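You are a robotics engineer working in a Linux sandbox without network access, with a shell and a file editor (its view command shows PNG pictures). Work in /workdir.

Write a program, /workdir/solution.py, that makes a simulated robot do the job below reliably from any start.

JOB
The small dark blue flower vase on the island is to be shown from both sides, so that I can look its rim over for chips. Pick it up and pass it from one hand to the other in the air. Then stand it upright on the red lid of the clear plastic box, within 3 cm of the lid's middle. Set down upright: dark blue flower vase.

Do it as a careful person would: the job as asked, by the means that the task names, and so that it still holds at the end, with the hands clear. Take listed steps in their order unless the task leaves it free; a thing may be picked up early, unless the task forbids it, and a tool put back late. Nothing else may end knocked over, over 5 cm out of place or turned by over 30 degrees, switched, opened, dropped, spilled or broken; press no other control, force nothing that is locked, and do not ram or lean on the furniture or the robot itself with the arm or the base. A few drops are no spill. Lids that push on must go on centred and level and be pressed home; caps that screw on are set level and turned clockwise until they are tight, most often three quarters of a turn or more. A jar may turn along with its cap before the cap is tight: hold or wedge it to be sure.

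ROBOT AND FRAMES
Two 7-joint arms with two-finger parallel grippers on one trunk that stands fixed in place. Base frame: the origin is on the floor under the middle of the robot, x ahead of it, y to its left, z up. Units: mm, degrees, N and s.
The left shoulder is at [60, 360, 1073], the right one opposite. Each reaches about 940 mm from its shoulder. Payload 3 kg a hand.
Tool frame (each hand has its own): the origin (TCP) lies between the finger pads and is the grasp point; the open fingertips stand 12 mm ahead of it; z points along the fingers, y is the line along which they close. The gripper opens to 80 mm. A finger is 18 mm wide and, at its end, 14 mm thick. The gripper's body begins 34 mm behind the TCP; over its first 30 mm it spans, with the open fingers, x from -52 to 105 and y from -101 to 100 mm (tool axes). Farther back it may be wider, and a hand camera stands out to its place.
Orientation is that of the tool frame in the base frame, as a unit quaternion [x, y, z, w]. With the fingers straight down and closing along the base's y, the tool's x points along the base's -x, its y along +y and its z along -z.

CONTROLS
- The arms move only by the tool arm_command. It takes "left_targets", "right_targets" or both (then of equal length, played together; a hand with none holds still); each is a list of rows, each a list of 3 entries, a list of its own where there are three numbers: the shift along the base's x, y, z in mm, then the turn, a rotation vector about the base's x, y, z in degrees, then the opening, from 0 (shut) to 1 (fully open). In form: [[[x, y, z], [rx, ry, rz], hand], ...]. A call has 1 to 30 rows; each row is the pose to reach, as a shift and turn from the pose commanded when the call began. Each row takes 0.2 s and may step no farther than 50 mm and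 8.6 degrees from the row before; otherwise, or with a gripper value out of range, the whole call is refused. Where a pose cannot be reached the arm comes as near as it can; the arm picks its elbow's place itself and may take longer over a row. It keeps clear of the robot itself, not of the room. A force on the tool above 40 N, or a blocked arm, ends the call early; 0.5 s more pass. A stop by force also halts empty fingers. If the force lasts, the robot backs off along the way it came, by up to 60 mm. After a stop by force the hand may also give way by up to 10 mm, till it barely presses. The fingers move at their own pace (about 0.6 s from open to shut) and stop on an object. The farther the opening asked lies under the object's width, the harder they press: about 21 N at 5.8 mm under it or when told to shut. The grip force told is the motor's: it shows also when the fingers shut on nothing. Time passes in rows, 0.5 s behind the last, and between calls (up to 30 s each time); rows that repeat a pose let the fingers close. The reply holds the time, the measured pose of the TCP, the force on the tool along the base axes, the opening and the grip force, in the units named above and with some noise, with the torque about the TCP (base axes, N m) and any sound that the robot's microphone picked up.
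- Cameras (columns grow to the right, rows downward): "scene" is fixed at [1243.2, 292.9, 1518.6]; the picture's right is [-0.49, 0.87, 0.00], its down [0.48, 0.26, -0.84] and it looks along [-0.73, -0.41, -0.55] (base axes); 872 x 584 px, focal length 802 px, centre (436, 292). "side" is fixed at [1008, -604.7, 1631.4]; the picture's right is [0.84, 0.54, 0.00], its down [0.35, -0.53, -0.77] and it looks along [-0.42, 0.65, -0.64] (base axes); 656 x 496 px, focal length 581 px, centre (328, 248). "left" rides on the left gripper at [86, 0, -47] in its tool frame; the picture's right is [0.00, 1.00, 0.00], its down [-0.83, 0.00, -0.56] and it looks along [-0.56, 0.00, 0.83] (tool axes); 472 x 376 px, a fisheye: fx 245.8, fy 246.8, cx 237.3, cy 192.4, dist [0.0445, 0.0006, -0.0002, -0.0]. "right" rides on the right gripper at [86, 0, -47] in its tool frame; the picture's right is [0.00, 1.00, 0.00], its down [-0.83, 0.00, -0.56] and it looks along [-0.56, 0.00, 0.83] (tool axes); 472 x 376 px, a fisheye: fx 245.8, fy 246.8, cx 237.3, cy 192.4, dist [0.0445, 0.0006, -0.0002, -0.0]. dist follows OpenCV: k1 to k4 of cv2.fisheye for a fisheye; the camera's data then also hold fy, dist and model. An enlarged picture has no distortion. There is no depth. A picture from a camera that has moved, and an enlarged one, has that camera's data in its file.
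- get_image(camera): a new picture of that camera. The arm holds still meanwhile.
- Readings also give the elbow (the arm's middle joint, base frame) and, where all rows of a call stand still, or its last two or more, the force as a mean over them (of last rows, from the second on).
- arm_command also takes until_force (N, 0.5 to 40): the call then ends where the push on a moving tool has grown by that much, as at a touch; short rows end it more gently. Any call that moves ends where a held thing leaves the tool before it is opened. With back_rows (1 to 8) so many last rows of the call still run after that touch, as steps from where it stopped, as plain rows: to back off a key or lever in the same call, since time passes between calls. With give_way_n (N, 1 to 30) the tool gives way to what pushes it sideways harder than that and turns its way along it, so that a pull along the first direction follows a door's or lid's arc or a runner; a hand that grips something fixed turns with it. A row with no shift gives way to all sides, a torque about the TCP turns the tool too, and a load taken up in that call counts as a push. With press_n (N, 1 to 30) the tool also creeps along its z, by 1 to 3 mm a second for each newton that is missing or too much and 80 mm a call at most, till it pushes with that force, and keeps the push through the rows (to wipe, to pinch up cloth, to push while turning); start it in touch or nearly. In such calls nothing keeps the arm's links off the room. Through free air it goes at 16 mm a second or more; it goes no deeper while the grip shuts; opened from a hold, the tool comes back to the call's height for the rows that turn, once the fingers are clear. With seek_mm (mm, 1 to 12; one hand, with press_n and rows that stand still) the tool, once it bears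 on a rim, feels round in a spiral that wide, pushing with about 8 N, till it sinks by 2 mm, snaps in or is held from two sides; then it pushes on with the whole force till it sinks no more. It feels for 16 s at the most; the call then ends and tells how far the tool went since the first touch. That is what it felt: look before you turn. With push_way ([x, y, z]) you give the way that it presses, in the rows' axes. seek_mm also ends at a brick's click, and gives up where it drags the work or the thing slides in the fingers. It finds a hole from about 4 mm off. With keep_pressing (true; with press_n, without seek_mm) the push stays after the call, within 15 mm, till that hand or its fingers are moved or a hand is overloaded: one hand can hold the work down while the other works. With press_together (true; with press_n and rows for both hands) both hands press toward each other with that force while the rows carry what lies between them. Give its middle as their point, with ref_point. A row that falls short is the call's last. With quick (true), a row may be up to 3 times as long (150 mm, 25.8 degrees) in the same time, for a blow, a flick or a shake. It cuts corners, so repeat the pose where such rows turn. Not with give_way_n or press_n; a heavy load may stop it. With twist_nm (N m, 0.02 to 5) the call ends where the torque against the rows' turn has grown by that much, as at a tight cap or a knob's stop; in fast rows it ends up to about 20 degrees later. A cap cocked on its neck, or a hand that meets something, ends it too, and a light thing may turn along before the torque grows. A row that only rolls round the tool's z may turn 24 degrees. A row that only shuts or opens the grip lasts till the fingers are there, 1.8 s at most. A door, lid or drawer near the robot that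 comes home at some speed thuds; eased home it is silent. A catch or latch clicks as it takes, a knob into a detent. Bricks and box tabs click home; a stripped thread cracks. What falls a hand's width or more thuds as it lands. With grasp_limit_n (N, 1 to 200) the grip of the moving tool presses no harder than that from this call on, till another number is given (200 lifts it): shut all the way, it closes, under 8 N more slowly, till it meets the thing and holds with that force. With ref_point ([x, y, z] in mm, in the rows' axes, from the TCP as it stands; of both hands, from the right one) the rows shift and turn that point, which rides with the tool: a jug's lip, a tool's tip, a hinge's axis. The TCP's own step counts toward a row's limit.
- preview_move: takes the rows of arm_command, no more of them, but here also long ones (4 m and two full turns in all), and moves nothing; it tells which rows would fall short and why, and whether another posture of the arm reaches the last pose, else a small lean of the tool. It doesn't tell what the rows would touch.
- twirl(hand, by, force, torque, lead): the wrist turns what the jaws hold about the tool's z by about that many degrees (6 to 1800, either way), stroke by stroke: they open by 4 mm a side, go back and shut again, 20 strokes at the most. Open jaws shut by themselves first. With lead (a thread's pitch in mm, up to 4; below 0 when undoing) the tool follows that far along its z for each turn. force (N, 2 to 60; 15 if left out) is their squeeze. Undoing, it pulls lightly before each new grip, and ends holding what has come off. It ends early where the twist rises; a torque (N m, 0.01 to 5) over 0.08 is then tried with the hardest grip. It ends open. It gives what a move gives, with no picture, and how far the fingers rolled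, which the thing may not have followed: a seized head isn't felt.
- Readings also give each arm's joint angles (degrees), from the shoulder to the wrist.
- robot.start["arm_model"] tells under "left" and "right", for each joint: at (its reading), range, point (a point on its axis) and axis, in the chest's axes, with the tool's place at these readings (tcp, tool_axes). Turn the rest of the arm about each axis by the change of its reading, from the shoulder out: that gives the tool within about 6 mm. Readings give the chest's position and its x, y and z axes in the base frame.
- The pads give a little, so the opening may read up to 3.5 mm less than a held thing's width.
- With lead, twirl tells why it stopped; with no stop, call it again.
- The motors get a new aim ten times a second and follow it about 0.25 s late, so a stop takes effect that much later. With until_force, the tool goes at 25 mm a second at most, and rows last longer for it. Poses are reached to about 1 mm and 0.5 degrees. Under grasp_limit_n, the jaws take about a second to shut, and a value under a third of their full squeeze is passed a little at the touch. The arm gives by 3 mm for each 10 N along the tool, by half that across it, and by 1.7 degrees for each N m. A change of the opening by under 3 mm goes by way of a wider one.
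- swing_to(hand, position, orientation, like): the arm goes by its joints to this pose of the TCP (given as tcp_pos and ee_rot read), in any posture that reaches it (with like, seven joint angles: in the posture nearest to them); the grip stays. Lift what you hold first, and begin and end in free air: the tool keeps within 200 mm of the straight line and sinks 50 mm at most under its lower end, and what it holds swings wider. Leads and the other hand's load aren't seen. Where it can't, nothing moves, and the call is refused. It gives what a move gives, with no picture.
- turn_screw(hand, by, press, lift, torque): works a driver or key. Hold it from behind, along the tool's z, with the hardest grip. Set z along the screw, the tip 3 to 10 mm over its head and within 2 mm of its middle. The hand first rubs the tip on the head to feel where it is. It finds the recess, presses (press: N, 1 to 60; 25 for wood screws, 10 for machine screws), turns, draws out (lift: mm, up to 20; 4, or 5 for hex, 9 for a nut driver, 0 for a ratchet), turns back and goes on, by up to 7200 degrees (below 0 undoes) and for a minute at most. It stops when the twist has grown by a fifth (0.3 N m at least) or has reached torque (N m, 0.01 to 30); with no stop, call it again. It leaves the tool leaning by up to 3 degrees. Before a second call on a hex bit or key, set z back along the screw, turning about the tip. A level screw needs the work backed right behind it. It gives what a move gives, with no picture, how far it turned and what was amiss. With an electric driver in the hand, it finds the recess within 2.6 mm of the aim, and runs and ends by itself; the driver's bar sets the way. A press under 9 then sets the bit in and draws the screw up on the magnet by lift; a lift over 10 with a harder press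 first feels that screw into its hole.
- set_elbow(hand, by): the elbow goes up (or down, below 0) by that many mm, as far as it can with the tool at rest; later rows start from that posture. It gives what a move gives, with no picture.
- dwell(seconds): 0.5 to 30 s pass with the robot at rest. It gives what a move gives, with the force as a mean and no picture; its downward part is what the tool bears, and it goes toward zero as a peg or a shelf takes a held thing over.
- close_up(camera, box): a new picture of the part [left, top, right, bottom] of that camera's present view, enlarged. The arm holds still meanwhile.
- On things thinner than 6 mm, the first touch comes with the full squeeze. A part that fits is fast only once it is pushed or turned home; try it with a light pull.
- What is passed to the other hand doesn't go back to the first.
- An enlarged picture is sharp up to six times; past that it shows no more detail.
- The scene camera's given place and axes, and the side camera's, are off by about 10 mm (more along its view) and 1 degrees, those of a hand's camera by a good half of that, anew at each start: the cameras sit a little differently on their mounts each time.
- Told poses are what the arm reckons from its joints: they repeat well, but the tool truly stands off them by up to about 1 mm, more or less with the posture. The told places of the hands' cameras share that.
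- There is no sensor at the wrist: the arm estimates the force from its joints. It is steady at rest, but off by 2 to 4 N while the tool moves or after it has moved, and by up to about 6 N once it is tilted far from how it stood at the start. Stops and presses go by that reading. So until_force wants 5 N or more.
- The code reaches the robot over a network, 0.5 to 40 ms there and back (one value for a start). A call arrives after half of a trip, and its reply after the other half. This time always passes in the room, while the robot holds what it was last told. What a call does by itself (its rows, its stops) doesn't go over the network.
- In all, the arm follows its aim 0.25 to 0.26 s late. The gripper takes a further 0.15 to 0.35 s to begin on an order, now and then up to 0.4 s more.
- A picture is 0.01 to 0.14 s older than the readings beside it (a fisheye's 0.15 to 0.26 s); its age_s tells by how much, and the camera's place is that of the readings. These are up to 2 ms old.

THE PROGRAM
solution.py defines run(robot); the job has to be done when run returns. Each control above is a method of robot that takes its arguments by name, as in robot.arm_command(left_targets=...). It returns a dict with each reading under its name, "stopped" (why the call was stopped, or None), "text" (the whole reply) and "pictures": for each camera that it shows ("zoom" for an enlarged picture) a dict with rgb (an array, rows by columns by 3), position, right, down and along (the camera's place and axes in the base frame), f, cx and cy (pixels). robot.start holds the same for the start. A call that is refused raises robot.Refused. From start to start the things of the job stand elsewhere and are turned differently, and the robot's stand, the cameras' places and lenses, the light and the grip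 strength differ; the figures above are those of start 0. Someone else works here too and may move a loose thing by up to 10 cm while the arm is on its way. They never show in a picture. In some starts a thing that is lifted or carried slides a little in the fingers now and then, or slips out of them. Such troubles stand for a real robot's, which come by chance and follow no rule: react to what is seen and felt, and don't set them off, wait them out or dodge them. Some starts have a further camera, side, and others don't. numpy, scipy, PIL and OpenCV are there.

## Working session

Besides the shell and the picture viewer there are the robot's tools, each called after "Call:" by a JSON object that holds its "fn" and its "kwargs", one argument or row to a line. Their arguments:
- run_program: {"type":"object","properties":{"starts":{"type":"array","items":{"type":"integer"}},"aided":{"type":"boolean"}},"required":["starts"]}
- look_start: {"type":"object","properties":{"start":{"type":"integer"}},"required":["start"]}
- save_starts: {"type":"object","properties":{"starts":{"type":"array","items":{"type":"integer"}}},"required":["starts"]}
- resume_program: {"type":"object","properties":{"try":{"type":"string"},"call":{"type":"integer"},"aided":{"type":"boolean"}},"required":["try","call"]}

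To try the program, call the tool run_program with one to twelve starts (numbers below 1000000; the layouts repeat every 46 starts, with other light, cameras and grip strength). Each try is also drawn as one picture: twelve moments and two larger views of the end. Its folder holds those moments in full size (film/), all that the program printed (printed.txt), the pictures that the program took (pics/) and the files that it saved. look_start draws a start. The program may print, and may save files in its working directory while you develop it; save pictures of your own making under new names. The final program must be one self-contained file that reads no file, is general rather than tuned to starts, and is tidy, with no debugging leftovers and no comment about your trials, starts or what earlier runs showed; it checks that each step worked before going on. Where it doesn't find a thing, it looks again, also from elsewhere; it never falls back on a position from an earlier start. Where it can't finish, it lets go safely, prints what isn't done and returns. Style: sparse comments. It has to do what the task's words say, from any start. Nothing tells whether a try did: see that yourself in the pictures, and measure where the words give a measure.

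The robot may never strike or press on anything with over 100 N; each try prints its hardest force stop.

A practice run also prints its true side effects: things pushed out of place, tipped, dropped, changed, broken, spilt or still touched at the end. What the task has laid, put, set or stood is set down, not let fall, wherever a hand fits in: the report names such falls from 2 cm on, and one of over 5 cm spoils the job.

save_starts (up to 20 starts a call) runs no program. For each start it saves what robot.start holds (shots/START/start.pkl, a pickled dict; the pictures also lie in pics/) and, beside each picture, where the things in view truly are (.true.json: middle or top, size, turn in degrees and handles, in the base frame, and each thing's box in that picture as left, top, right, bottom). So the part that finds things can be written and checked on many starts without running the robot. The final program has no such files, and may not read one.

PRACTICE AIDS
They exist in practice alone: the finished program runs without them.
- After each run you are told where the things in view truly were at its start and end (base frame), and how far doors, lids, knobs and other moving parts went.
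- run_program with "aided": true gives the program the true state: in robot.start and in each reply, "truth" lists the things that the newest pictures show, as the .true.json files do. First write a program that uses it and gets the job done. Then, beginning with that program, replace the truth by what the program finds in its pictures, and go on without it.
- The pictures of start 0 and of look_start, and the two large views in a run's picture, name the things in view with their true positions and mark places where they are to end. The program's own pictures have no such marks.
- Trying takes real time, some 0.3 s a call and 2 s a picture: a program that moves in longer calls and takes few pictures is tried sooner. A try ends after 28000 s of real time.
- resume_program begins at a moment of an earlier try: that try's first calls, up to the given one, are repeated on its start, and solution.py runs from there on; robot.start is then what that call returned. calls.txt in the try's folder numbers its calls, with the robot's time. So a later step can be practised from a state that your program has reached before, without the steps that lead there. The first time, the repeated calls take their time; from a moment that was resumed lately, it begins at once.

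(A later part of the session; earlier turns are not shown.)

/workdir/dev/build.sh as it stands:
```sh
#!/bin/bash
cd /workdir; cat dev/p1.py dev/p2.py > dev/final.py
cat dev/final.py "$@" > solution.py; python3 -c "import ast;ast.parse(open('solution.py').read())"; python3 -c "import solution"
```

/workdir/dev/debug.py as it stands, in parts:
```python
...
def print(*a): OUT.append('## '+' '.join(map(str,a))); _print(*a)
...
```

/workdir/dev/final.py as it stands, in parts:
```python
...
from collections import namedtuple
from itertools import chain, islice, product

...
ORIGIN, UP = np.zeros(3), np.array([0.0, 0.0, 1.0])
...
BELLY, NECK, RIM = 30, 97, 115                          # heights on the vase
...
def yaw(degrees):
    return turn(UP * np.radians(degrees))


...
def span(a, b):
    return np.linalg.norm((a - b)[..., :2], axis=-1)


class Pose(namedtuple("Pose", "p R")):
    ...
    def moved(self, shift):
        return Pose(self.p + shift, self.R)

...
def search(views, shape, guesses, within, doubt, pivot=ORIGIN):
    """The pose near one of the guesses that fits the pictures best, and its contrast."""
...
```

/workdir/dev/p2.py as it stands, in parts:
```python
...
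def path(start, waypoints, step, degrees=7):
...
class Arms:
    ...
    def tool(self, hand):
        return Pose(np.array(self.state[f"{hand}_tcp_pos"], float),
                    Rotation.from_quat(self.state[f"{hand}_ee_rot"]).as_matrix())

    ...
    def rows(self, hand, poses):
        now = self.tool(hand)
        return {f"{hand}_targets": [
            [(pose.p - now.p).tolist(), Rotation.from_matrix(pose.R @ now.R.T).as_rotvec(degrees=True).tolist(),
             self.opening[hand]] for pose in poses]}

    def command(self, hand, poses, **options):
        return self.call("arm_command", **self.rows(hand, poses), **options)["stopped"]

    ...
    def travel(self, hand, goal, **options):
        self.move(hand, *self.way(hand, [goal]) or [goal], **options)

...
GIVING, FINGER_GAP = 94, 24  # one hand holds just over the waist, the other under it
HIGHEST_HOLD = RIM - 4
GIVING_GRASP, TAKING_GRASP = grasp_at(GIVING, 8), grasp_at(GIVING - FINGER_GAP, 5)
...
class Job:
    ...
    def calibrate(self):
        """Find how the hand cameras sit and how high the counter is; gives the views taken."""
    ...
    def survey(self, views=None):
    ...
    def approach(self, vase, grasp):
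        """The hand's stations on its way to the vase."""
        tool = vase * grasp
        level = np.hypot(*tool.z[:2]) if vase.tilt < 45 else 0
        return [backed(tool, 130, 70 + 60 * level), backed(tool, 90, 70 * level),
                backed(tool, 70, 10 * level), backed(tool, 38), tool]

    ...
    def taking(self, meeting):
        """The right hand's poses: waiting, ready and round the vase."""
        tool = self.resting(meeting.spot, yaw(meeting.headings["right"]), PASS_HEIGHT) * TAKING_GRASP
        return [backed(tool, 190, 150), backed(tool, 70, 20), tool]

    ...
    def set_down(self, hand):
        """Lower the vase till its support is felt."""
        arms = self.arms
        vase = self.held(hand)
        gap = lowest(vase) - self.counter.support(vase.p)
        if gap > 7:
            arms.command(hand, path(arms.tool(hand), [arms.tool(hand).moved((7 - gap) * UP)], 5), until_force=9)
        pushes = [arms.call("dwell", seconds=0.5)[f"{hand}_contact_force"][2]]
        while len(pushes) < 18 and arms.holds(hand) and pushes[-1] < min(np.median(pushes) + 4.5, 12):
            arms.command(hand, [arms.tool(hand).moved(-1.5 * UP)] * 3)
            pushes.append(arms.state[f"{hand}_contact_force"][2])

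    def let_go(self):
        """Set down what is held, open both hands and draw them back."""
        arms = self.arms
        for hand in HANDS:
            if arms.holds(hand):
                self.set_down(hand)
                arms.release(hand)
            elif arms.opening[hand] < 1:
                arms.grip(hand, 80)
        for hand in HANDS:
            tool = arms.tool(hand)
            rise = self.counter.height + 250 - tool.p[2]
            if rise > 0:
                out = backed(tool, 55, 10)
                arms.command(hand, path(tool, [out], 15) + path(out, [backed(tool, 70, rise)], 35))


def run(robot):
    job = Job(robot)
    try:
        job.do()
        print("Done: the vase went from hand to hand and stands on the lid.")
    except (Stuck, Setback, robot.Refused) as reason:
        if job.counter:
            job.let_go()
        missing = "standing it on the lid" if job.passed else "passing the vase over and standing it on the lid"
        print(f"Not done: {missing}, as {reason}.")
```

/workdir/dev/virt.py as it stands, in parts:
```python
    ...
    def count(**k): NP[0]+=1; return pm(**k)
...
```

```bash
cd /workdir && cp dev/p1.py dev/p1_v3.py && cp dev/p2.py dev/p2_v3.py && python3 - <<'E'
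s=open('dev/p2.py').read()
def rep(a,b):
    global s
    assert s.count(a)==1,a
    s=s.replace(a,b)
rep('''        return {f"{hand}_targets": [
            [(pose.p - now.p).tolist(), Rotation.from_matrix(pose.R @ now.R.T).as_rotvec(degrees=True).tolist(),
             self.opening[hand]] for pose in poses]}
''','''        turns = [Rotation.from_matrix(pose.R @ now.R.T).as_rotvec(degrees=True) for pose in poses]
        return {f"{hand}_targets": [[(pose.p - now.p).tolist(), spin.tolist(), self.opening[hand]]
                                    for pose, spin in zip(poses, turns)]}
''')
rep('''            arms.command(hand, path(arms.tool(hand), [arms.tool(hand).moved((7 - gap) * UP)], 5), until_force=9)
''','''            tool = arms.tool(hand)
            arms.command(hand, path(tool, [tool.moved((7 - gap) * UP)], 5), until_force=9)
''')
rep('''        if job.counter:
            job.let_go()
        missing = "standing it on the lid" if job.passed else "passing the vase over and standing it on the lid"
        print(f"Not done: {missing}, as {reason}.")''','''        missing = "standing the vase on the lid" if job.passed else "passing the vase over and placing it"
        print(f"Not done: {missing}, as {reason}.")
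        if job.counter:
            with suppress(robot.Refused):
                job.let_go()''')
rep("HIGHEST_HOLD = RIM - 4","HIGHEST_HOLD = RIM - 7")
open('dev/p2.py','w').write(s)
s=open('dev/p1.py').read()
rep("from itertools import","from contextlib import suppress\nfrom itertools import")
open('dev/p1.py','w').write(s)
E
dev/build.sh dev/debug.py; awk 'length>110{print FILENAME": "FNR}' dev/final.py; python3 -m pyflakes dev/final.py 2>&1 | head; cat dev/debug.py; cat dev/holds.py
python3 - <<'E'
import re,ast
s=open('/workdir/dev/final.py').read()
t=ast.parse(s)
names=set()
for n in ast.walk(t):
    if isinstance(n,(ast.FunctionDef,ast.ClassDef)): names.add(n.name)
for n in t.body:
    if isinstance(n,ast.Assign):
        for x in ast.walk(n.targets[0]):
            if isinstance(x,ast.Name): names.add(x.id)
print([n for n in names if len(re.findall(r'\b'+n+r'\b',s))<2])
E
```

```text
python3.13: No module named pyflakes
# ---- development wrapper
import pickle, time, traceback, sys
LOG=[]; OUT=[]; JOB=[None]
_print=print
def print(*a): OUT.append('## '+' '.join(map(str,a))); _print(*a)
def note(*a): OUT.append(' '.join(map(str,a)))
def tru(st,n):
    t=[t for t in st.get('truth') or [] if n in t['name']]
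    return (t[0]['centre'],t[0]['tilt'],t[0]['yaw']) if t else None
def fmt(p): return None if p is None else '%s tilt %.0f hd %.0f'%(np.round(p(27.5*UP),1).tolist(),p.tilt,heading_of(p))
_call=Arms.call
def call(self,name,**kw):
    r=_call(self,name,**kw); st=self.state
    if name=='get_image':
        c=kw['camera']; LOG.append((sys._getframe(2).f_code.co_name,c,r['pictures'][c],{k:v for k,v in st.items() if k not in('pictures','text','arm_model')}))
    if name=='arm_command':
        h='left' if 'left_targets' in kw else 'right'
        snd=[l for l in r['text'].split('\n') if 'sound' in l]
        note('  t%.1f'%st['t'],h,len(kw[h+'_targets']),st[h+'_tcp_pos'],'w',st['left_grip_width'],st['right_grip_width'],'F',st[h+'_contact_force'],'elb',st[h+'_elbow'][2],'T',tru(st,'vase'),(r['stopped'] or '')[:80],*snd)
    return r
Arms.call=call
def wrap(cls,name,show):
    f=getattr(cls,name)
    def g(self,*a,**k):
        t=time.process_time()
        r=f(self,*a,**k); note(name,'%.1fs'%(time.process_time()-t),show(self,r,a)); return r
    setattr(cls,name,g)
_search=search
def search(views,shape,guesses,within,*a):
    r=_search(views,shape,guesses,within,*a)
    if within[0]!=40 and shape is VASE or len(guesses)==9: note('    search',shape.tone,len(guesses),r[0] and r[0].p.round(1).tolist(),'tilt %.1f'%r[0].tilt,'%.2f'%r[1])
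    return r
V=lambda s,r,a:(fmt(s.vase),'T',tru(s.arms.state,'vase'))
wrap(Job,'calibrate',lambda s,r,a:(round(s.counter.height,1),[s.arms.mount[h][:3].round(1).tolist() for h in HANDS]))
wrap(Job,'survey',lambda s,r,a:(V(s,r,a),s.counter.lid.p.round(1).tolist(),tru(s.arms.state,'lid')))
wrap(Counter,'find_vase',lambda s,r,a:(fmt(r[0]),round(float(r[1]),2)))
wrap(Counter,'find_lid',lambda s,r,a:round(float(r[1]),2))
wrap(Job,'track',V); wrap(Job,'sense_held',lambda s,r,a:(fmt(s.held(a[0])),'h %.1f'%(s.in_hand[a[0]].inverse().p[2]+30),'T',tru(s.arms.state,'vase'))); wrap(Job,'set_down',V)
wrap(Job,'plan',lambda s,r,a:(r.hand,fmt(r.vase),'grasp',r.grasp.z.round(2).tolist(),r.grasp.p.round().tolist(),r.meeting,len(r.route)))
wrap(Arms,'reaches',lambda s,r,a:(a[0],len(a[1]),r))
_init=Job.__init__
def init(self,robot): _init(self,robot); JOB[0]=self
Job.__init__=init
_run=run
def run(robot):
    try: _run(robot)
    except Exception: print(traceback.format_exc())
    finally:
        j=JOB[0]
        pickle.dump({'log':LOG,'mount':j.arms.mount,'z0':j.counter and j.counter.height,'bare':j.counter and j.counter.bare_points},open('log.pkl','wb')); open('out.txt','w').write('\n'.join(OUT)+'\n')
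wrap(Counter,'follow_lid',lambda s,r,a:(s.lid.p.round(1).tolist(),tru(JOB[0].arms.state,'lid')))
import glob,re,ast,sys,numpy as np
pat=re.compile(r't([\d.]+) (\w+) (\d+) (\[.*?\]) w ([\d.]+) ([\d.]+) F (\[.*?\]) elb [\d.]+ T (\(.*?\)|None)(.*)')
files=sorted(sum([glob.glob(f'runs/{p}*/out.txt') for p in sys.argv[1:]],[]))
for f in files:
    out=[]; last={'left':None,'right':None}; pos={}
    for l in open(f):
        if l.startswith('## DROP'): out.append('DROP'); break
        m=pat.search(l)
        if not m: continue
        h=m.group(2); p=np.array(ast.literal_eval(m.group(4))); w=float(m.group(5 if h=='left' else 6)); T=ast.literal_eval(m.group(8))
        if T is None: continue
        hh=p[2]-T[0][2]+57.5
        d=p-pos.get(h,p); pos[h]=p
        if last[h] is None:
            if 15<w<45 and np.linalg.norm(d)<3 and T[1]<10 and not (out and out[-1]==f'{h[0]}open'): last[h]=[hh,w,0]; out.append(f'| {h[0].upper()} h{hh:.0f} w{w:.1f}')
        else:
            last[h][2]+=np.linalg.norm(d)
            if w<15: out.append(f'OUT(after {last[h][2]:.0f}, dz {d[2]:.0f}, tilt {T[1]})'); last[h]=None
            elif w>last[h][1]+2.5: last[h]=None; out.append(f'{h[0]}open')
            elif abs(hh-last[h][0])>2.2 or abs(w-last[h][1])>.7: out.append(f'->h{hh:.0f} w{w:.1f} (after {last[h][2]:.0f}, dz {d[2]:.0f})'); last[h][:2]=hh,w
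        if w>70 and out and f'{h[0]}open' in out: out.remove(f'{h[0]}open')
    print(f[5:-8].ljust(14),' '.join(o for o in out if 'open' not in o))
['run', '__call__', 'OTHER', '__mul__']
```

```bash
cd /workdir && sed -i '/^OTHER = /d' dev/p1.py && dev/build.sh dev/debug.py && grep -n OTHER solution.py; echo built
```

```text
built
```

Call:
{"fn": "run_program", "kwargs": {
  "starts": [4626,4627,4628,4629,4614,4605,4623,4647,4650,4653,4656,4659],
  "aided": true
}}

```text
start 4626: the program ran to its end; ended at 156 s after 130 calls; force stops 0; side effects: none; picture: runs/027_start4626/film.png
truly, at the start (base frame, mm): dark blue bud vase middle [810.0, 69.0, 972.0], turned -90.0 degrees; lid middle [770.0, -181.0, 973.0], turned -90.0 degrees; food box middle [770.0, -181.0, 944.0], turned -90.0 degrees; vent key middle [731.0, -552.0, 920.0], slid to -0.0 (shut 0.0, open 2.0)
truly, at the end (base frame, mm): dark blue bud vase middle [771.0, -178.0, 1036.0], turned -119.0 degrees; lid middle [770.0, -181.0, 973.0], turned -90.0 degrees; vent key middle [731.0, -552.0, 920.0], slid to -0.0 (shut 0.0, open 2.0); food box middle [770.0, -181.0, 944.0], turned -90.0 degrees
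truly, parts that move: vent key slides from 0 (shut) to 2 (open) mm: -0 at the start, -0 to -0 on the way, -0 at the end; island utensil drawer slides from 0 (shut) to 360 (open) mm: 0 at the start, 0 to 0 on the way, 0 at the end; island spoon drawer slides from 0 (shut) to 360 (open) mm: 0 at the start, 0 to 0 on the way, 0 at the end
Looking again, as the vase has slid to its rim.
Done: the vase went from hand to hand and stands on the lid.

start 4627: the program ran to its end; ended at 39 s after 51 calls; force stops 0; side effects: none; picture: runs/027_start4627/film.png
truly, at the start (base frame, mm): dark blue bud vase middle [921.0, 150.0, 972.0], turned -90.0 degrees; lid middle [881.0, -100.0, 973.0], turned -90.0 degrees; vent key middle [781.0, -502.0, 920.0], slid to -0.0 (shut 0.0, open 2.0); food box middle [881.0, -100.0, 944.0], turned -90.0 degrees
truly, at the end (base frame, mm): dark blue bud vase middle [1007.0, 107.0, 972.0], turned -90.0 degrees; lid middle [881.0, -100.0, 973.0], turned -90.0 degrees; food box middle [881.0, -100.0, 944.0], turned -90.0 degrees; glass paperweight middle [1111.0, 20.0, 954.0], turned -90.0 degrees
truly, parts that move: vent key slides from 0 (shut) to 2 (open) mm: -0 at the start, -0 to -0 on the way, -0 at the end; island utensil drawer slides from 0 (shut) to 360 (open) mm: 0 at the start, 0 to 0 on the way, 0 at the end
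Not done: passing the vase over and placing it, as there is no safe way to take the vase.

start 4628: the program ran to its end; ended at 180 s after 158 calls; force stops 0; side effects: none; picture: runs/027_start4628/film.png
truly, at the start (base frame, mm): dark blue bud vase middle [750.0, 150.0, 972.0], turned -90.0 degrees; lid middle [710.0, -100.0, 973.0], turned -90.0 degrees; food box middle [710.0, -100.0, 944.0], turned -90.0 degrees
truly, at the end (base frame, mm): dark blue bud vase middle [708.0, -100.0, 1036.0], turned -159.0 degrees; lid middle [710.0, -100.0, 973.0], turned -90.0 degrees; vent key middle [731.0, -502.0, 920.0], slid to -0.0 (shut 0.0, open 2.0); food box middle [710.0, -100.0, 944.0], turned -90.0 degrees
truly, parts that move: island utensil drawer slides from 0 (shut) to 360 (open) mm: 0 at the start, 0 to 0 on the way, 0 at the end; island spoon drawer slides from 0 (shut) to 360 (open) mm: 0 at the start, 0 to 0 on the way, 0 at the end; vent key slides from 0 (shut) to 2 (open) mm: -0 at the start, -0 to -0 on the way, -0 at the end
Looking again, as the vase has slid to its rim.
Done: the vase went from hand to hand and stands on the lid.

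start 4629: the program ran to its end; ended at 108 s after 83 calls; force stops 0; side effects: none; picture: runs/027_start4629/film.png
truly, at the start (base frame, mm): dark blue bud vase middle [810.0, 55.0, 972.0], turned -90.0 degrees; lid middle [770.0, -195.0, 973.0], turned -90.0 degrees; food box middle [770.0, -195.0, 944.0], turned -90.0 degrees
truly, at the end (base frame, mm): dark blue bud vase middle [770.0, -195.0, 1036.0], turned -120.0 degrees; lid middle [770.0, -195.0, 973.0], turned -90.0 degrees; vent key middle [731.0, -552.0, 920.0], slid to -0.0 (shut 0.0, open 2.0); food box middle [770.0, -195.0, 944.0], turned -90.0 degrees
truly, parts that move: vent key slides from 0 (shut) to 2 (open) mm: -0 at the start, -0 to -0 on the way, -0 at the end; island utensil drawer slides from 0 (shut) to 360 (open) mm: 0 at the start, 0 to 0 on the way, 0 at the end; island spoon drawer slides from 0 (shut) to 360 (open) mm: 0 at the start, 0 to 0 on the way, 0 at the end
Done: the vase went from hand to hand and stands on the lid.

start 4614: the program ran to its end; ended at 104 s after 87 calls; force stops 0; side effects: none; picture: runs/027_start4614/film.png
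truly, at the start (base frame, mm): dark blue bud vase middle [760.0, 125.0, 972.0], turned -90.0 degrees; lid middle [720.0, -125.0, 973.0], turned -90.0 degrees; food box middle [720.0, -125.0, 944.0], turned -90.0 degrees
truly, at the end (base frame, mm): dark blue bud vase middle [719.0, -122.0, 1036.0], turned -110.0 degrees; lid middle [720.0, -125.0, 973.0], turned -90.0 degrees; food box middle [720.0, -125.0, 944.0], turned -90.0 degrees; vent key middle [681.0, -602.0, 920.0], slid to -0.0 (shut 0.0, open 2.0)
truly, parts that move: island utensil drawer slides from 0 (shut) to 360 (open) mm: 0 at the start, 0 to 0 on the way, 0 at the end; vent key slides from 0 (shut) to 2 (open) mm: -0 at the start, -0 to -0 on the way, -0 at the end
Done: the vase went from hand to hand and stands on the lid.

start 4605: the program ran to its end; ended at 112 s after 102 calls; force stops 0; side effects: none; picture: runs/027_start4605/film.png
truly, at the start (base frame, mm): dark blue bud vase middle [760.0, 233.0, 972.0], turned -90.0 degrees; lid middle [720.0, -17.0, 973.0], turned -90.0 degrees
truly, at the end (base frame, mm): dark blue bud vase middle [719.0, -12.0, 1036.0], turned -128.0 degrees; lid middle [720.0, -17.0, 973.0], turned -90.0 degrees; food box middle [720.0, -17.0, 944.0], turned -90.0 degrees; vent key middle [681.0, -502.0, 920.0], slid to -0.0 (shut 0.0, open 2.0)
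truly, parts that move: island utensil drawer slides from 0 (shut) to 360 (open) mm: 0 at the start, 0 to 0 on the way, 0 at the end; vent key slides from 0 (shut) to 2 (open) mm: -0 at the start, -0 to -0 on the way, -0 at the end
Done: the vase went from hand to hand and stands on the lid.

start 4623: the program ran to its end; ended at 158 s after 136 calls; force stops 0; side effects: none; picture: runs/027_start4623/film.png
truly, at the start (base frame, mm): dark blue bud vase middle [760.0, 276.0, 972.0], turned -90.0 degrees; lid middle [720.0, 26.0, 973.0], turned -90.0 degrees; food box middle [720.0, 26.0, 944.0], turned -90.0 degrees; vent key middle [681.0, -502.0, 920.0], slid to -0.0 (shut 0.0, open 2.0)
truly, at the end (base frame, mm): dark blue bud vase middle [719.0, 31.0, 1036.0], turned -127.0 degrees; lid middle [720.0, 26.0, 973.0], turned -90.0 degrees; food box middle [720.0, 26.0, 944.0], turned -90.0 degrees; vent key middle [681.0, -502.0, 920.0], slid to -0.0 (shut 0.0, open 2.0)
truly, parts that move: vent key slides from 0 (shut) to 2 (open) mm: -0 at the start, -0 to -0 on the way, -0 at the end; island utensil drawer slides from 0 (shut) to 360 (open) mm: 0 at the start, 0 to 0 on the way, 0 at the end
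Done: the vase went from hand to hand and stands on the lid.

start 4647: the program ran to its end; ended at 99 s after 79 calls; force stops 0; side effects: none; picture: runs/027_start4647/film.png
truly, at the start (base frame, mm): dark blue bud vase middle [860.0, 16.0, 972.0], turned -90.0 degrees; lid middle [820.0, -234.0, 973.0], turned -90.0 degrees; food box middle [820.0, -234.0, 944.0], turned -90.0 degrees
truly, at the end (base frame, mm): dark blue bud vase middle [817.0, -234.0, 1036.0], turned -112.0 degrees; lid middle [820.0, -234.0, 973.0], turned -90.0 degrees; vent key middle [781.0, -502.0, 920.0], slid to -0.0 (shut 0.0, open 2.0); food box middle [820.0, -234.0, 944.0], turned -90.0 degrees
truly, parts that move: vent key slides from 0 (shut) to 2 (open) mm: -0 at the start, -0 to -0 on the way, -0 at the end; island utensil drawer slides from 0 (shut) to 360 (open) mm: 0 at the start, 0 to 0 on the way, 0 at the end; island spoon drawer slides from 0 (shut) to 360 (open) mm: 0 at the start, 0 to 0 on the way, 0 at the end
Done: the vase went from hand to hand and stands on the lid.

start 4650: the program ran to its end; ended at 112 s after 103 calls; force stops 0; side effects: none; picture: runs/027_start4650/film.png
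truly, at the start (base frame, mm): dark blue bud vase middle [813.0, 100.0, 972.0], turned -90.0 degrees; lid middle [773.0, -150.0, 973.0], turned -90.0 degrees; food box middle [773.0, -150.0, 944.0], turned -90.0 degrees
truly, at the end (base frame, mm): dark blue bud vase middle [773.0, -149.0, 1036.0], turned -116.0 degrees; lid middle [773.0, -150.0, 973.0], turned -90.0 degrees; vent key middle [781.0, -552.0, 920.0], slid to -0.0 (shut 0.0, open 2.0); food box middle [773.0, -150.0, 944.0], turned -90.0 degrees
truly, parts that move: island utensil drawer slides from 0 (shut) to 360 (open) mm: 0 at the start, 0 to 0 on the way, 0 at the end; island spoon drawer slides from 0 (shut) to 360 (open) mm: 0 at the start, 0 to 0 on the way, 0 at the end; vent key slides from 0 (shut) to 2 (open) mm: -0 at the start, -0 to -0 on the way, -0 at the end
Done: the vase went from hand to hand and stands on the lid.

start 4653: the program ran to its end; ended at 103 s after 83 calls; force stops 0; side effects: none; picture: runs/027_start4653/film.png
truly, at the start (base frame, mm): dark blue bud vase middle [810.0, 176.0, 972.0], turned -90.0 degrees; lid middle [770.0, -74.0, 973.0], turned -90.0 degrees; food box middle [770.0, -74.0, 944.0], turned -90.0 degrees
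truly, at the end (base frame, mm): dark blue bud vase middle [769.0, -71.0, 1036.0], turned -132.0 degrees; lid middle [770.0, -74.0, 973.0], turned -90.0 degrees; food box middle [770.0, -74.0, 944.0], turned -90.0 degrees; vent key middle [731.0, -552.0, 920.0], slid to -0.0 (shut 0.0, open 2.0)
truly, parts that move: island utensil drawer slides from 0 (shut) to 360 (open) mm: 0 at the start, 0 to 0 on the way, 0 at the end; vent key slides from 0 (shut) to 2 (open) mm: -0 at the start, -0 to -0 on the way, -0 at the end
Done: the vase went from hand to hand and stands on the lid.

start 4656: the program ran to its end; ended at 123 s after 116 calls; force stops 0; side effects: none; picture: runs/027_start4656/film.png
truly, at the start (base frame, mm): dark blue bud vase middle [810.0, 258.0, 972.0], turned -90.0 degrees; lid middle [770.0, 8.0, 973.0], turned -90.0 degrees; food box middle [770.0, 8.0, 944.0], turned -90.0 degrees
truly, at the end (base frame, mm): dark blue bud vase middle [765.0, 8.0, 1036.0], turned -157.0 degrees; lid middle [770.0, 8.0, 973.0], turned -90.0 degrees; food box middle [770.0, 8.0, 944.0], turned -90.0 degrees
truly, parts that move: island utensil drawer slides from 0 (shut) to 360 (open) mm: 0 at the start, 0 to 0 on the way, 0 at the end; island towel drawer slides from 0 (shut) to 360 (open) mm: -0 at the start, -0 to -0 on the way, -0 at the end
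Done: the vase went from hand to hand and stands on the lid.

start 4659: the program ran to its end; ended at 105 s after 85 calls; force stops 0; side effects: none; picture: runs/027_start4659/film.png
truly, at the start (base frame, mm): dark blue bud vase middle [760.0, 244.0, 972.0], turned -90.0 degrees; lid middle [720.0, -6.0, 973.0], turned -90.0 degrees; food box middle [720.0, -6.0, 944.0], turned -90.0 degrees
truly, at the end (base frame, mm): dark blue bud vase middle [720.0, -2.0, 1036.0], turned -128.0 degrees; lid middle [720.0, -6.0, 973.0], turned -90.0 degrees; food box middle [720.0, -6.0, 944.0], turned -90.0 degrees
truly, parts that move: vent key slides from 0 (shut) to 2 (open) mm: -0 at the start, -0 to -0 on the way, -0 at the end; island utensil drawer slides from 0 (shut) to 360 (open) mm: 0 at the start, 0 to 0 on the way, 0 at the end
Done: the vase went from hand to hand and stands on the lid.
```

```bash
cd /workdir && cat runs/027_start4627/out.txt | cut -c1-260; python3 dev/holds.py 027; cat dev/virt.py
```

```text
  t2.1 left 2 [569.3, 350.2, 1229.9] w 79.9 79.9 F [0.5, -0.3, 0.9] elb 1397.9 T ([921.0, 150.0, 972.0], 0, -90.0) 
  t6.2 right 2 [594.2, -355.7, 1230.3] w 79.9 79.9 F [-0.6, 1.1, -1.8] elb 1395.0 T ([921.0, 150.0, 972.0], 0, -90.0) 
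calibrate 2.2s (np.float64(915.1), [[1.4, 2.7, -11.4], [-3.9, -2.1, -4.6]])
find_lid 2.8s 0.88
find_vase 6.5s ('[919.4, 150.1, 972.7] tilt 0 hd 1', 0.88)
survey 9.6s (('[919.4, 150.1, 972.7] tilt 0 hd 1', 'T', ([921.0, 150.0, 972.0], 0, -90.0)), [879.2, -100.7, 982.8], ([881.0, -100.0, 973.0], 0, -90.0))
reaches 0.0s ('left', 5, True)
reaches 0.0s ('right', 3, True)
reaches 0.0s ('left', 14, True)
plan 0.0s ('left', '[919.4, 150.1, 972.7] tilt 0 hd -54', 'grasp', [0.99, 0.0, -0.14], [0.0, 0.0, 64.0], Meeting(spot=array([808.        , 136.        , 915.12413635]), headings={'left': -90, 'right': 76}), 9)
reaches 0.0s ('right', 1, True)
  t22.6 right 21 [762.4, -47.8, 1208.2] w 79.9 79.9 F [-0.4, 3.0, -4.1] elb 1328.1 T ([921.0, 150.0, 972.0], 0, -90.0) 
reaches 0.0s ('left', 1, True)
  t28.0 left 24 [843.6, 254.2, 1156.1] w 79.9 79.9 F [0.4, -2.6, 0.8] elb 1314.1 T ([921.0, 150.0, 972.0], 0, -90.0) 
    search warm 1 [921.3, 148.1, 945.1] tilt 0.0 0.76
follow_lid 0.0s ([881.1, -103.6, 983.1], ([881.0, -100.0, 973.0], 0, -90.0))
track 0.2s ('[921.3, 148.1, 972.7] tilt 0 hd -54', 'T', ([921.0, 150.0, 972.0], 0, -90.0))
reaches 0.0s ('left', 1, True)
  t30.5 left 4 [869.1, 220.6, 1092.0] w 79.9 79.9 F [0.9, -2.5, 2.3] elb 1278.0 T ([921.0, 150.0, 972.0], 0, -90.0) 
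    search warm 1 [920.9, 148.4, 945.2] tilt 0.0 0.72
follow_lid 0.0s ([880.6, -103.3, 983.1], ([881.0, -100.0, 973.0], 0, -90.0))
track 0.2s ('[920.9, 148.4, 972.7] tilt 0 hd -54', 'T', ([921.0, 150.0, 972.0], 0, -90.0))
reaches 0.0s ('left', 1, True)
  t33.1 left 4 [879.6, 203.2, 1029.1] w 79.9 79.9 F [0.9, -1.4, 1.0] elb 1245.1 T ([1002.0, 109.0, 972.0], 0, -90.0) 
    search warm 1 [933.7, 159.9, 945.2] tilt 0.0 0.12
    search warm 25 [1008.5, 105.8, 945.2] tilt 0.0 0.65
    search warm 1 [1008.6, 105.6, 945.2] tilt 0.0 0.64
follow_lid 0.0s ([880.3, -103.2, 983.1], ([881.0, -100.0, 973.0], 0, -90.0))
track 0.5s ('[1008.6, 105.6, 972.7] tilt 0 hd -54', 'T', ([1007.0, 107.0, 972.0], 0, -90.0))
  t36.8 left 3 [856.2, 235.8, 1103.7] w 79.9 79.9 F [1.2, -2.2, 0.5] elb 1292.3 T ([1007.0, 107.0, 972.0], 0, -90.0) 
reaches 0.0s ('right', 3, True)
reaches 0.0s ('right', 3, True)
reaches 0.0s ('right', 3, True)
reaches 0.0s ('right', 3, False)
reaches 0.0s ('right', 4, False)
reaches 0.0s ('right', 3, True)
reaches 0.0s ('right', 3, True)
reaches 0.0s ('right', 3, True)
reaches 0.0s ('right', 3, True)
reaches 0.0s ('right', 3, True)
reaches 0.0s ('right', 3, False)
reaches 0.0s ('right', 4, False)
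reaches 0.0s ('right', 3, True)
reaches 0.0s ('right', 3, True)
reaches 0.0s ('right', 3, True)
reaches 0.0s ('right', 3, True)
reaches 0.0s ('right', 3, True)
reaches 0.0s ('right', 3, False)
reaches 0.0s ('right', 4, False)
reaches 0.0s ('right', 3, True)
reaches 0.0s ('right', 3, True)
reaches 0.0s ('right', 3, True)
reaches 0.0s ('right', 3, True)
reaches 0.0s ('right', 3, True)
reaches 0.0s ('right', 3, False)
reaches 0.0s ('right', 4, False)
reaches 0.0s ('right', 3, True)
reaches 0.0s ('right', 3, True)
## Not done: passing the vase over and placing it, as there is no safe way to take the vase.
  t38.9 left 6 [815.8, 291.5, 1175.2] w 79.9 79.9 F [0.7, -2.7, 2.0] elb 1335.9 T ([1007.0, 107.0, 972.0], 0, -90.0) 
027_start4605  | L h96 w27.6 | R h73 w37.8
027_start4614  | L h94 w26.7 ->h107 w28.9 (after 63, dz -0) | R h82 w31.0 ->h86 w27.9 (after 100, dz 0)
027_start4623  | L h98 w27.7 | L h96 w26.9 | R h71 w37.8
027_start4626  | L h96 w27.0 ->h121 w28.8 (after 28, dz 25) | L h95 w27.2 | R h71 w37.8
027_start4627  
027_start4628  | L h93 w26.7 ->h90 w26.2 (after 50, dz 25) | L h93 w26.9 | R h70 w38.5 ->h89 w26.1 (after 45, dz -1)
027_start4629  | L h97 w27.5 | R h73 w36.8 ->h88 w26.5 (after 44, dz -0) ->h90 w29.0 (after 317, dz 0)
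027_start4647  | L h94 w26.4 | R h70 w38.4 ->h89 w26.4 (after 42, dz -1)
027_start4650  | L h94 w26.7 | R h69 w39.7
027_start4653  | L h95 w27.3 | R h71 w38.0 ->h75 w35.9 (after 45, dz -0)
027_start4656  | L h96 w27.3 | R h71 w38.4 ->h76 w34.8 (after 259, dz -2)
027_start4659  | L h96 w27.4 | R h72 w37.0 ->h81 w31.9 (after 102, dz 0)

# ---- development only: plan for imagined lying vases, without moving
import random
NP=[0]
def do(self):
    self.survey(self.calibrate()); v0=self.vase.p.copy(); c=self.counter
    pm=self.arms.robot.preview_move
    def count(**k): NP[0]+=1; return pm(**k)
    class R:
        def __getattr__(s,n): return count if n=='preview_move' else getattr(robot0,n)
    robot0=self.arms.robot; self.arms.robot=R()
    m=next(self.meetings()).spot
    self.hover(m-[150,0,0],450); self.hover=lambda *a:None
    rs=np.random.RandomState(int(v0[1])%1000)
    for k in range(N):
        self.passed=k%2==1
        a=rs.rand()*360; r=rs.uniform(20,130)
        self.vase=self.resting(m+r*yaw(a)[:,0]+([0,-40,0] if self.passed else 0),lying(a+rs.randn()*50))
        if c.clearance(self.vase(VASE_POINTS))<0: continue
        NP[0]=0; t=time.process_time(); n=len(OUT)
        try:
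            p=self.plan(); kind='raise' if p.route[-1].tilt<45 else 'fetch'
            res=f'{p.hand} {kind} g{[i for i,g in enumerate(RAISING_GRASPS+FETCHING_GRASPS) if g is p.grasp]} to {p.route[-1].p[:2].round()} top {lowest(p.route[-1])-c.height:.0f}'
        except Stuck: res='NONE'
        del OUT[n:]
        print('passed' if self.passed else 'before',self.vase.p[:2].round(),'hd %.0f'%heading_of(self.vase),'d',[int(span(self.vase.p,self.arms.shoulder[h])) for h in HANDS],'box %.0f'%c.clearance(self.vase(VASE_POINTS)),res,'previews',NP[0],'%.1fs'%(time.process_time()-t))
Job.do=do
```

View /workdir/runs/027_start4627/film.png

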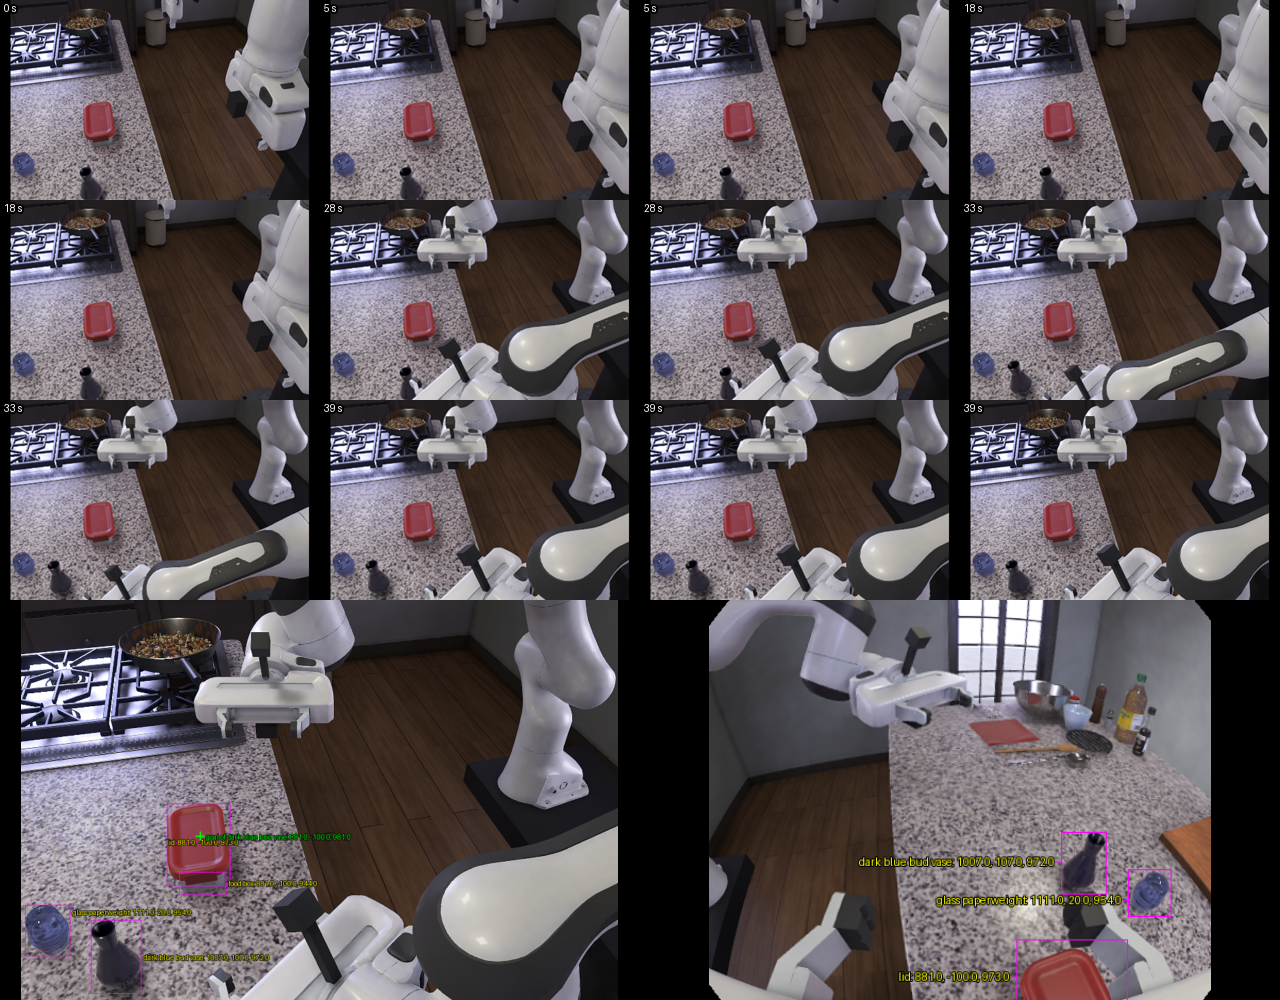

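```bash
cd /workdir && ls shots | head -50 | tr '\n' ' '; cat dev/moves.py; python3 - <<'E'
import glob,re,ast,numpy as np
pos={}
for f in glob.glob('runs/*/out.txt'):
    s=int(re.search(r'start(\d+)',f).group(1))
    m=re.search(r'T \((\[.*?\])',open(f).read())
    if m and open(f).read().lstrip().startswith('t'): pos.setdefault(s%46,ast.literal_eval(m.group(1)))
P=np.array([pos[k] for k in sorted(pos)])
d=np.hypot(P[:,0]-60,P[:,1]-360)
for k,p,x in zip(sorted(pos),P,d): print(k,p,round(x))
rs=np.random.RandomState(0)
a=rs.rand(20000)*2*np.pi; r=rs.uniform(50,100,20000)
D=np.hypot(P[:,0,None]+r*np.cos(a)-60,P[:,1,None]+r*np.sin(a)-360)
DR=np.hypot(P[:,0,None]+r*np.cos(a)-60,P[:,1,None]+r*np.sin(a)+360)
for lim in (900,910,920,930,940,950,960,970): print(lim,(np.minimum(D,DR)>lim).mean().round(4),(D>lim).mean().round(4))
E
```

```text
0 1 10 11 12 13 14 15 16 17 18 19 2 20 21 22 23 24 25 26 27 28 29 3 4 5 6 7 8 9 import glob,re,ast,sys,numpy as np
pat=re.compile(r't([\d.]+) (\w+) (\d+) (\[.*?\]) w ([\d.]+) ([\d.]+) F (\[.*?\]) elb [\d.]+ T (\(.*?\)|None)(.*)')
n=0
for f in sorted(sum([glob.glob(f'runs/{p}*/out.txt') for p in sys.argv[1:]],[])):
    n+=1; prev=None; pos={}
    for l in open(f):
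        m=pat.search(l)
        if not m: continue
        h=m.group(2); p=np.array(ast.literal_eval(m.group(4))); T=ast.literal_eval(m.group(8))
        if min(float(m.group(5)),float(m.group(6)))<70: break
        if T is None: continue
        c=np.array(T[0])
        if prev is not None and np.linalg.norm(c-prev)>10:
            d=c-prev; u=(p-prev)[:2]; u/=np.linalg.norm(u)
            print(f[5:-8].ljust(14),h,'moved',d[:2],'toward hand %.0f'%(d[:2]@u),'tilt',T[1],'hand height over rim %.0f -> %.0f'%(pos.get(h,p)[2]-1029,p[2]-1029))
        prev=c; pos[h]=p
print(n)
0 [846. 100. 972.] 828
1 [860.  16. 972.] 871
2 [860. -10. 972.] 881
3 [810. 277. 972.] 755
4 [813. 100. 972.] 797
5 [760. 233. 972.] 711
6 [810. 184. 972.] 770
7 [810. 176. 972.] 772
8 [860. 175. 972.] 821
9 [760. 102. 972.] 746
10 [810. 258. 972.] 757
11 [762.  50. 972.] 767
12 [860. 164. 972.] 824
13 [760. 244. 972.] 710
14 [760. 125. 972.] 738
15 [905. 100. 972.] 884
16 [860. 177. 972.] 821
17 [717.  50. 972.] 726
18 [810.  34. 972.] 818
19 [915. 100. 972.] 894
20 [810. -22. 972.] 842
21 [810. 303. 972.] 752
22 [760. 118. 972.] 741
23 [760. 276. 972.] 705
24 [810.   4. 972.] 830
25 [760. 248. 972.] 709
26 [810.  69. 972.] 804
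27 [921. 150. 972.] 886
28 [750. 150. 972.] 721
29 [810.  55. 972.] 810
900 0.0804 0.0973
910 0.063 0.0771
920 0.0495 0.0609
930 0.039 0.0476
940 0.0286 0.0347
950 0.0187 0.0231
960 0.0109 0.0135
970 0.0053 0.0062
```

```bash
cd /workdir && cat > dev/virt2.py <<'E'

# ---- development only: plan for imagined standing vases, without moving
def do(self):
    self.survey(self.calibrate()); v0=self.vase; c=self.counter; arms=self.arms
    print('shoulder',arms.shoulder['left'].round(),'vase',v0.p.round(),'d',span(v0.p,arms.shoulder['left']).round())
    plan=self.plan()
    arms.travel("right", self.taking(plan.meeting)[0])
    arms.travel('left', self.approach(plan.vase, plan.grasp)[0])
    for r in (60,80,100):
        row=[]
        for a in range(-180,180,20):
            self.vase=Pose(v0.p+r*yaw(a)[:,0],v0.R)
            n=len(OUT)
            try:
                p=self.plan(); res=p.hand[0]+('P' if p.meeting else 'b')
            except Stuck: res='NONE'
            del OUT[n:]
            row.append(f"{a}:{int(span(self.vase.p,arms.shoulder['left']))}:{res}")
        print(r,' '.join(row))
Job.do=do
E
dev/build.sh dev/debug.py dev/virt2.py
```

```text
(no output)
```

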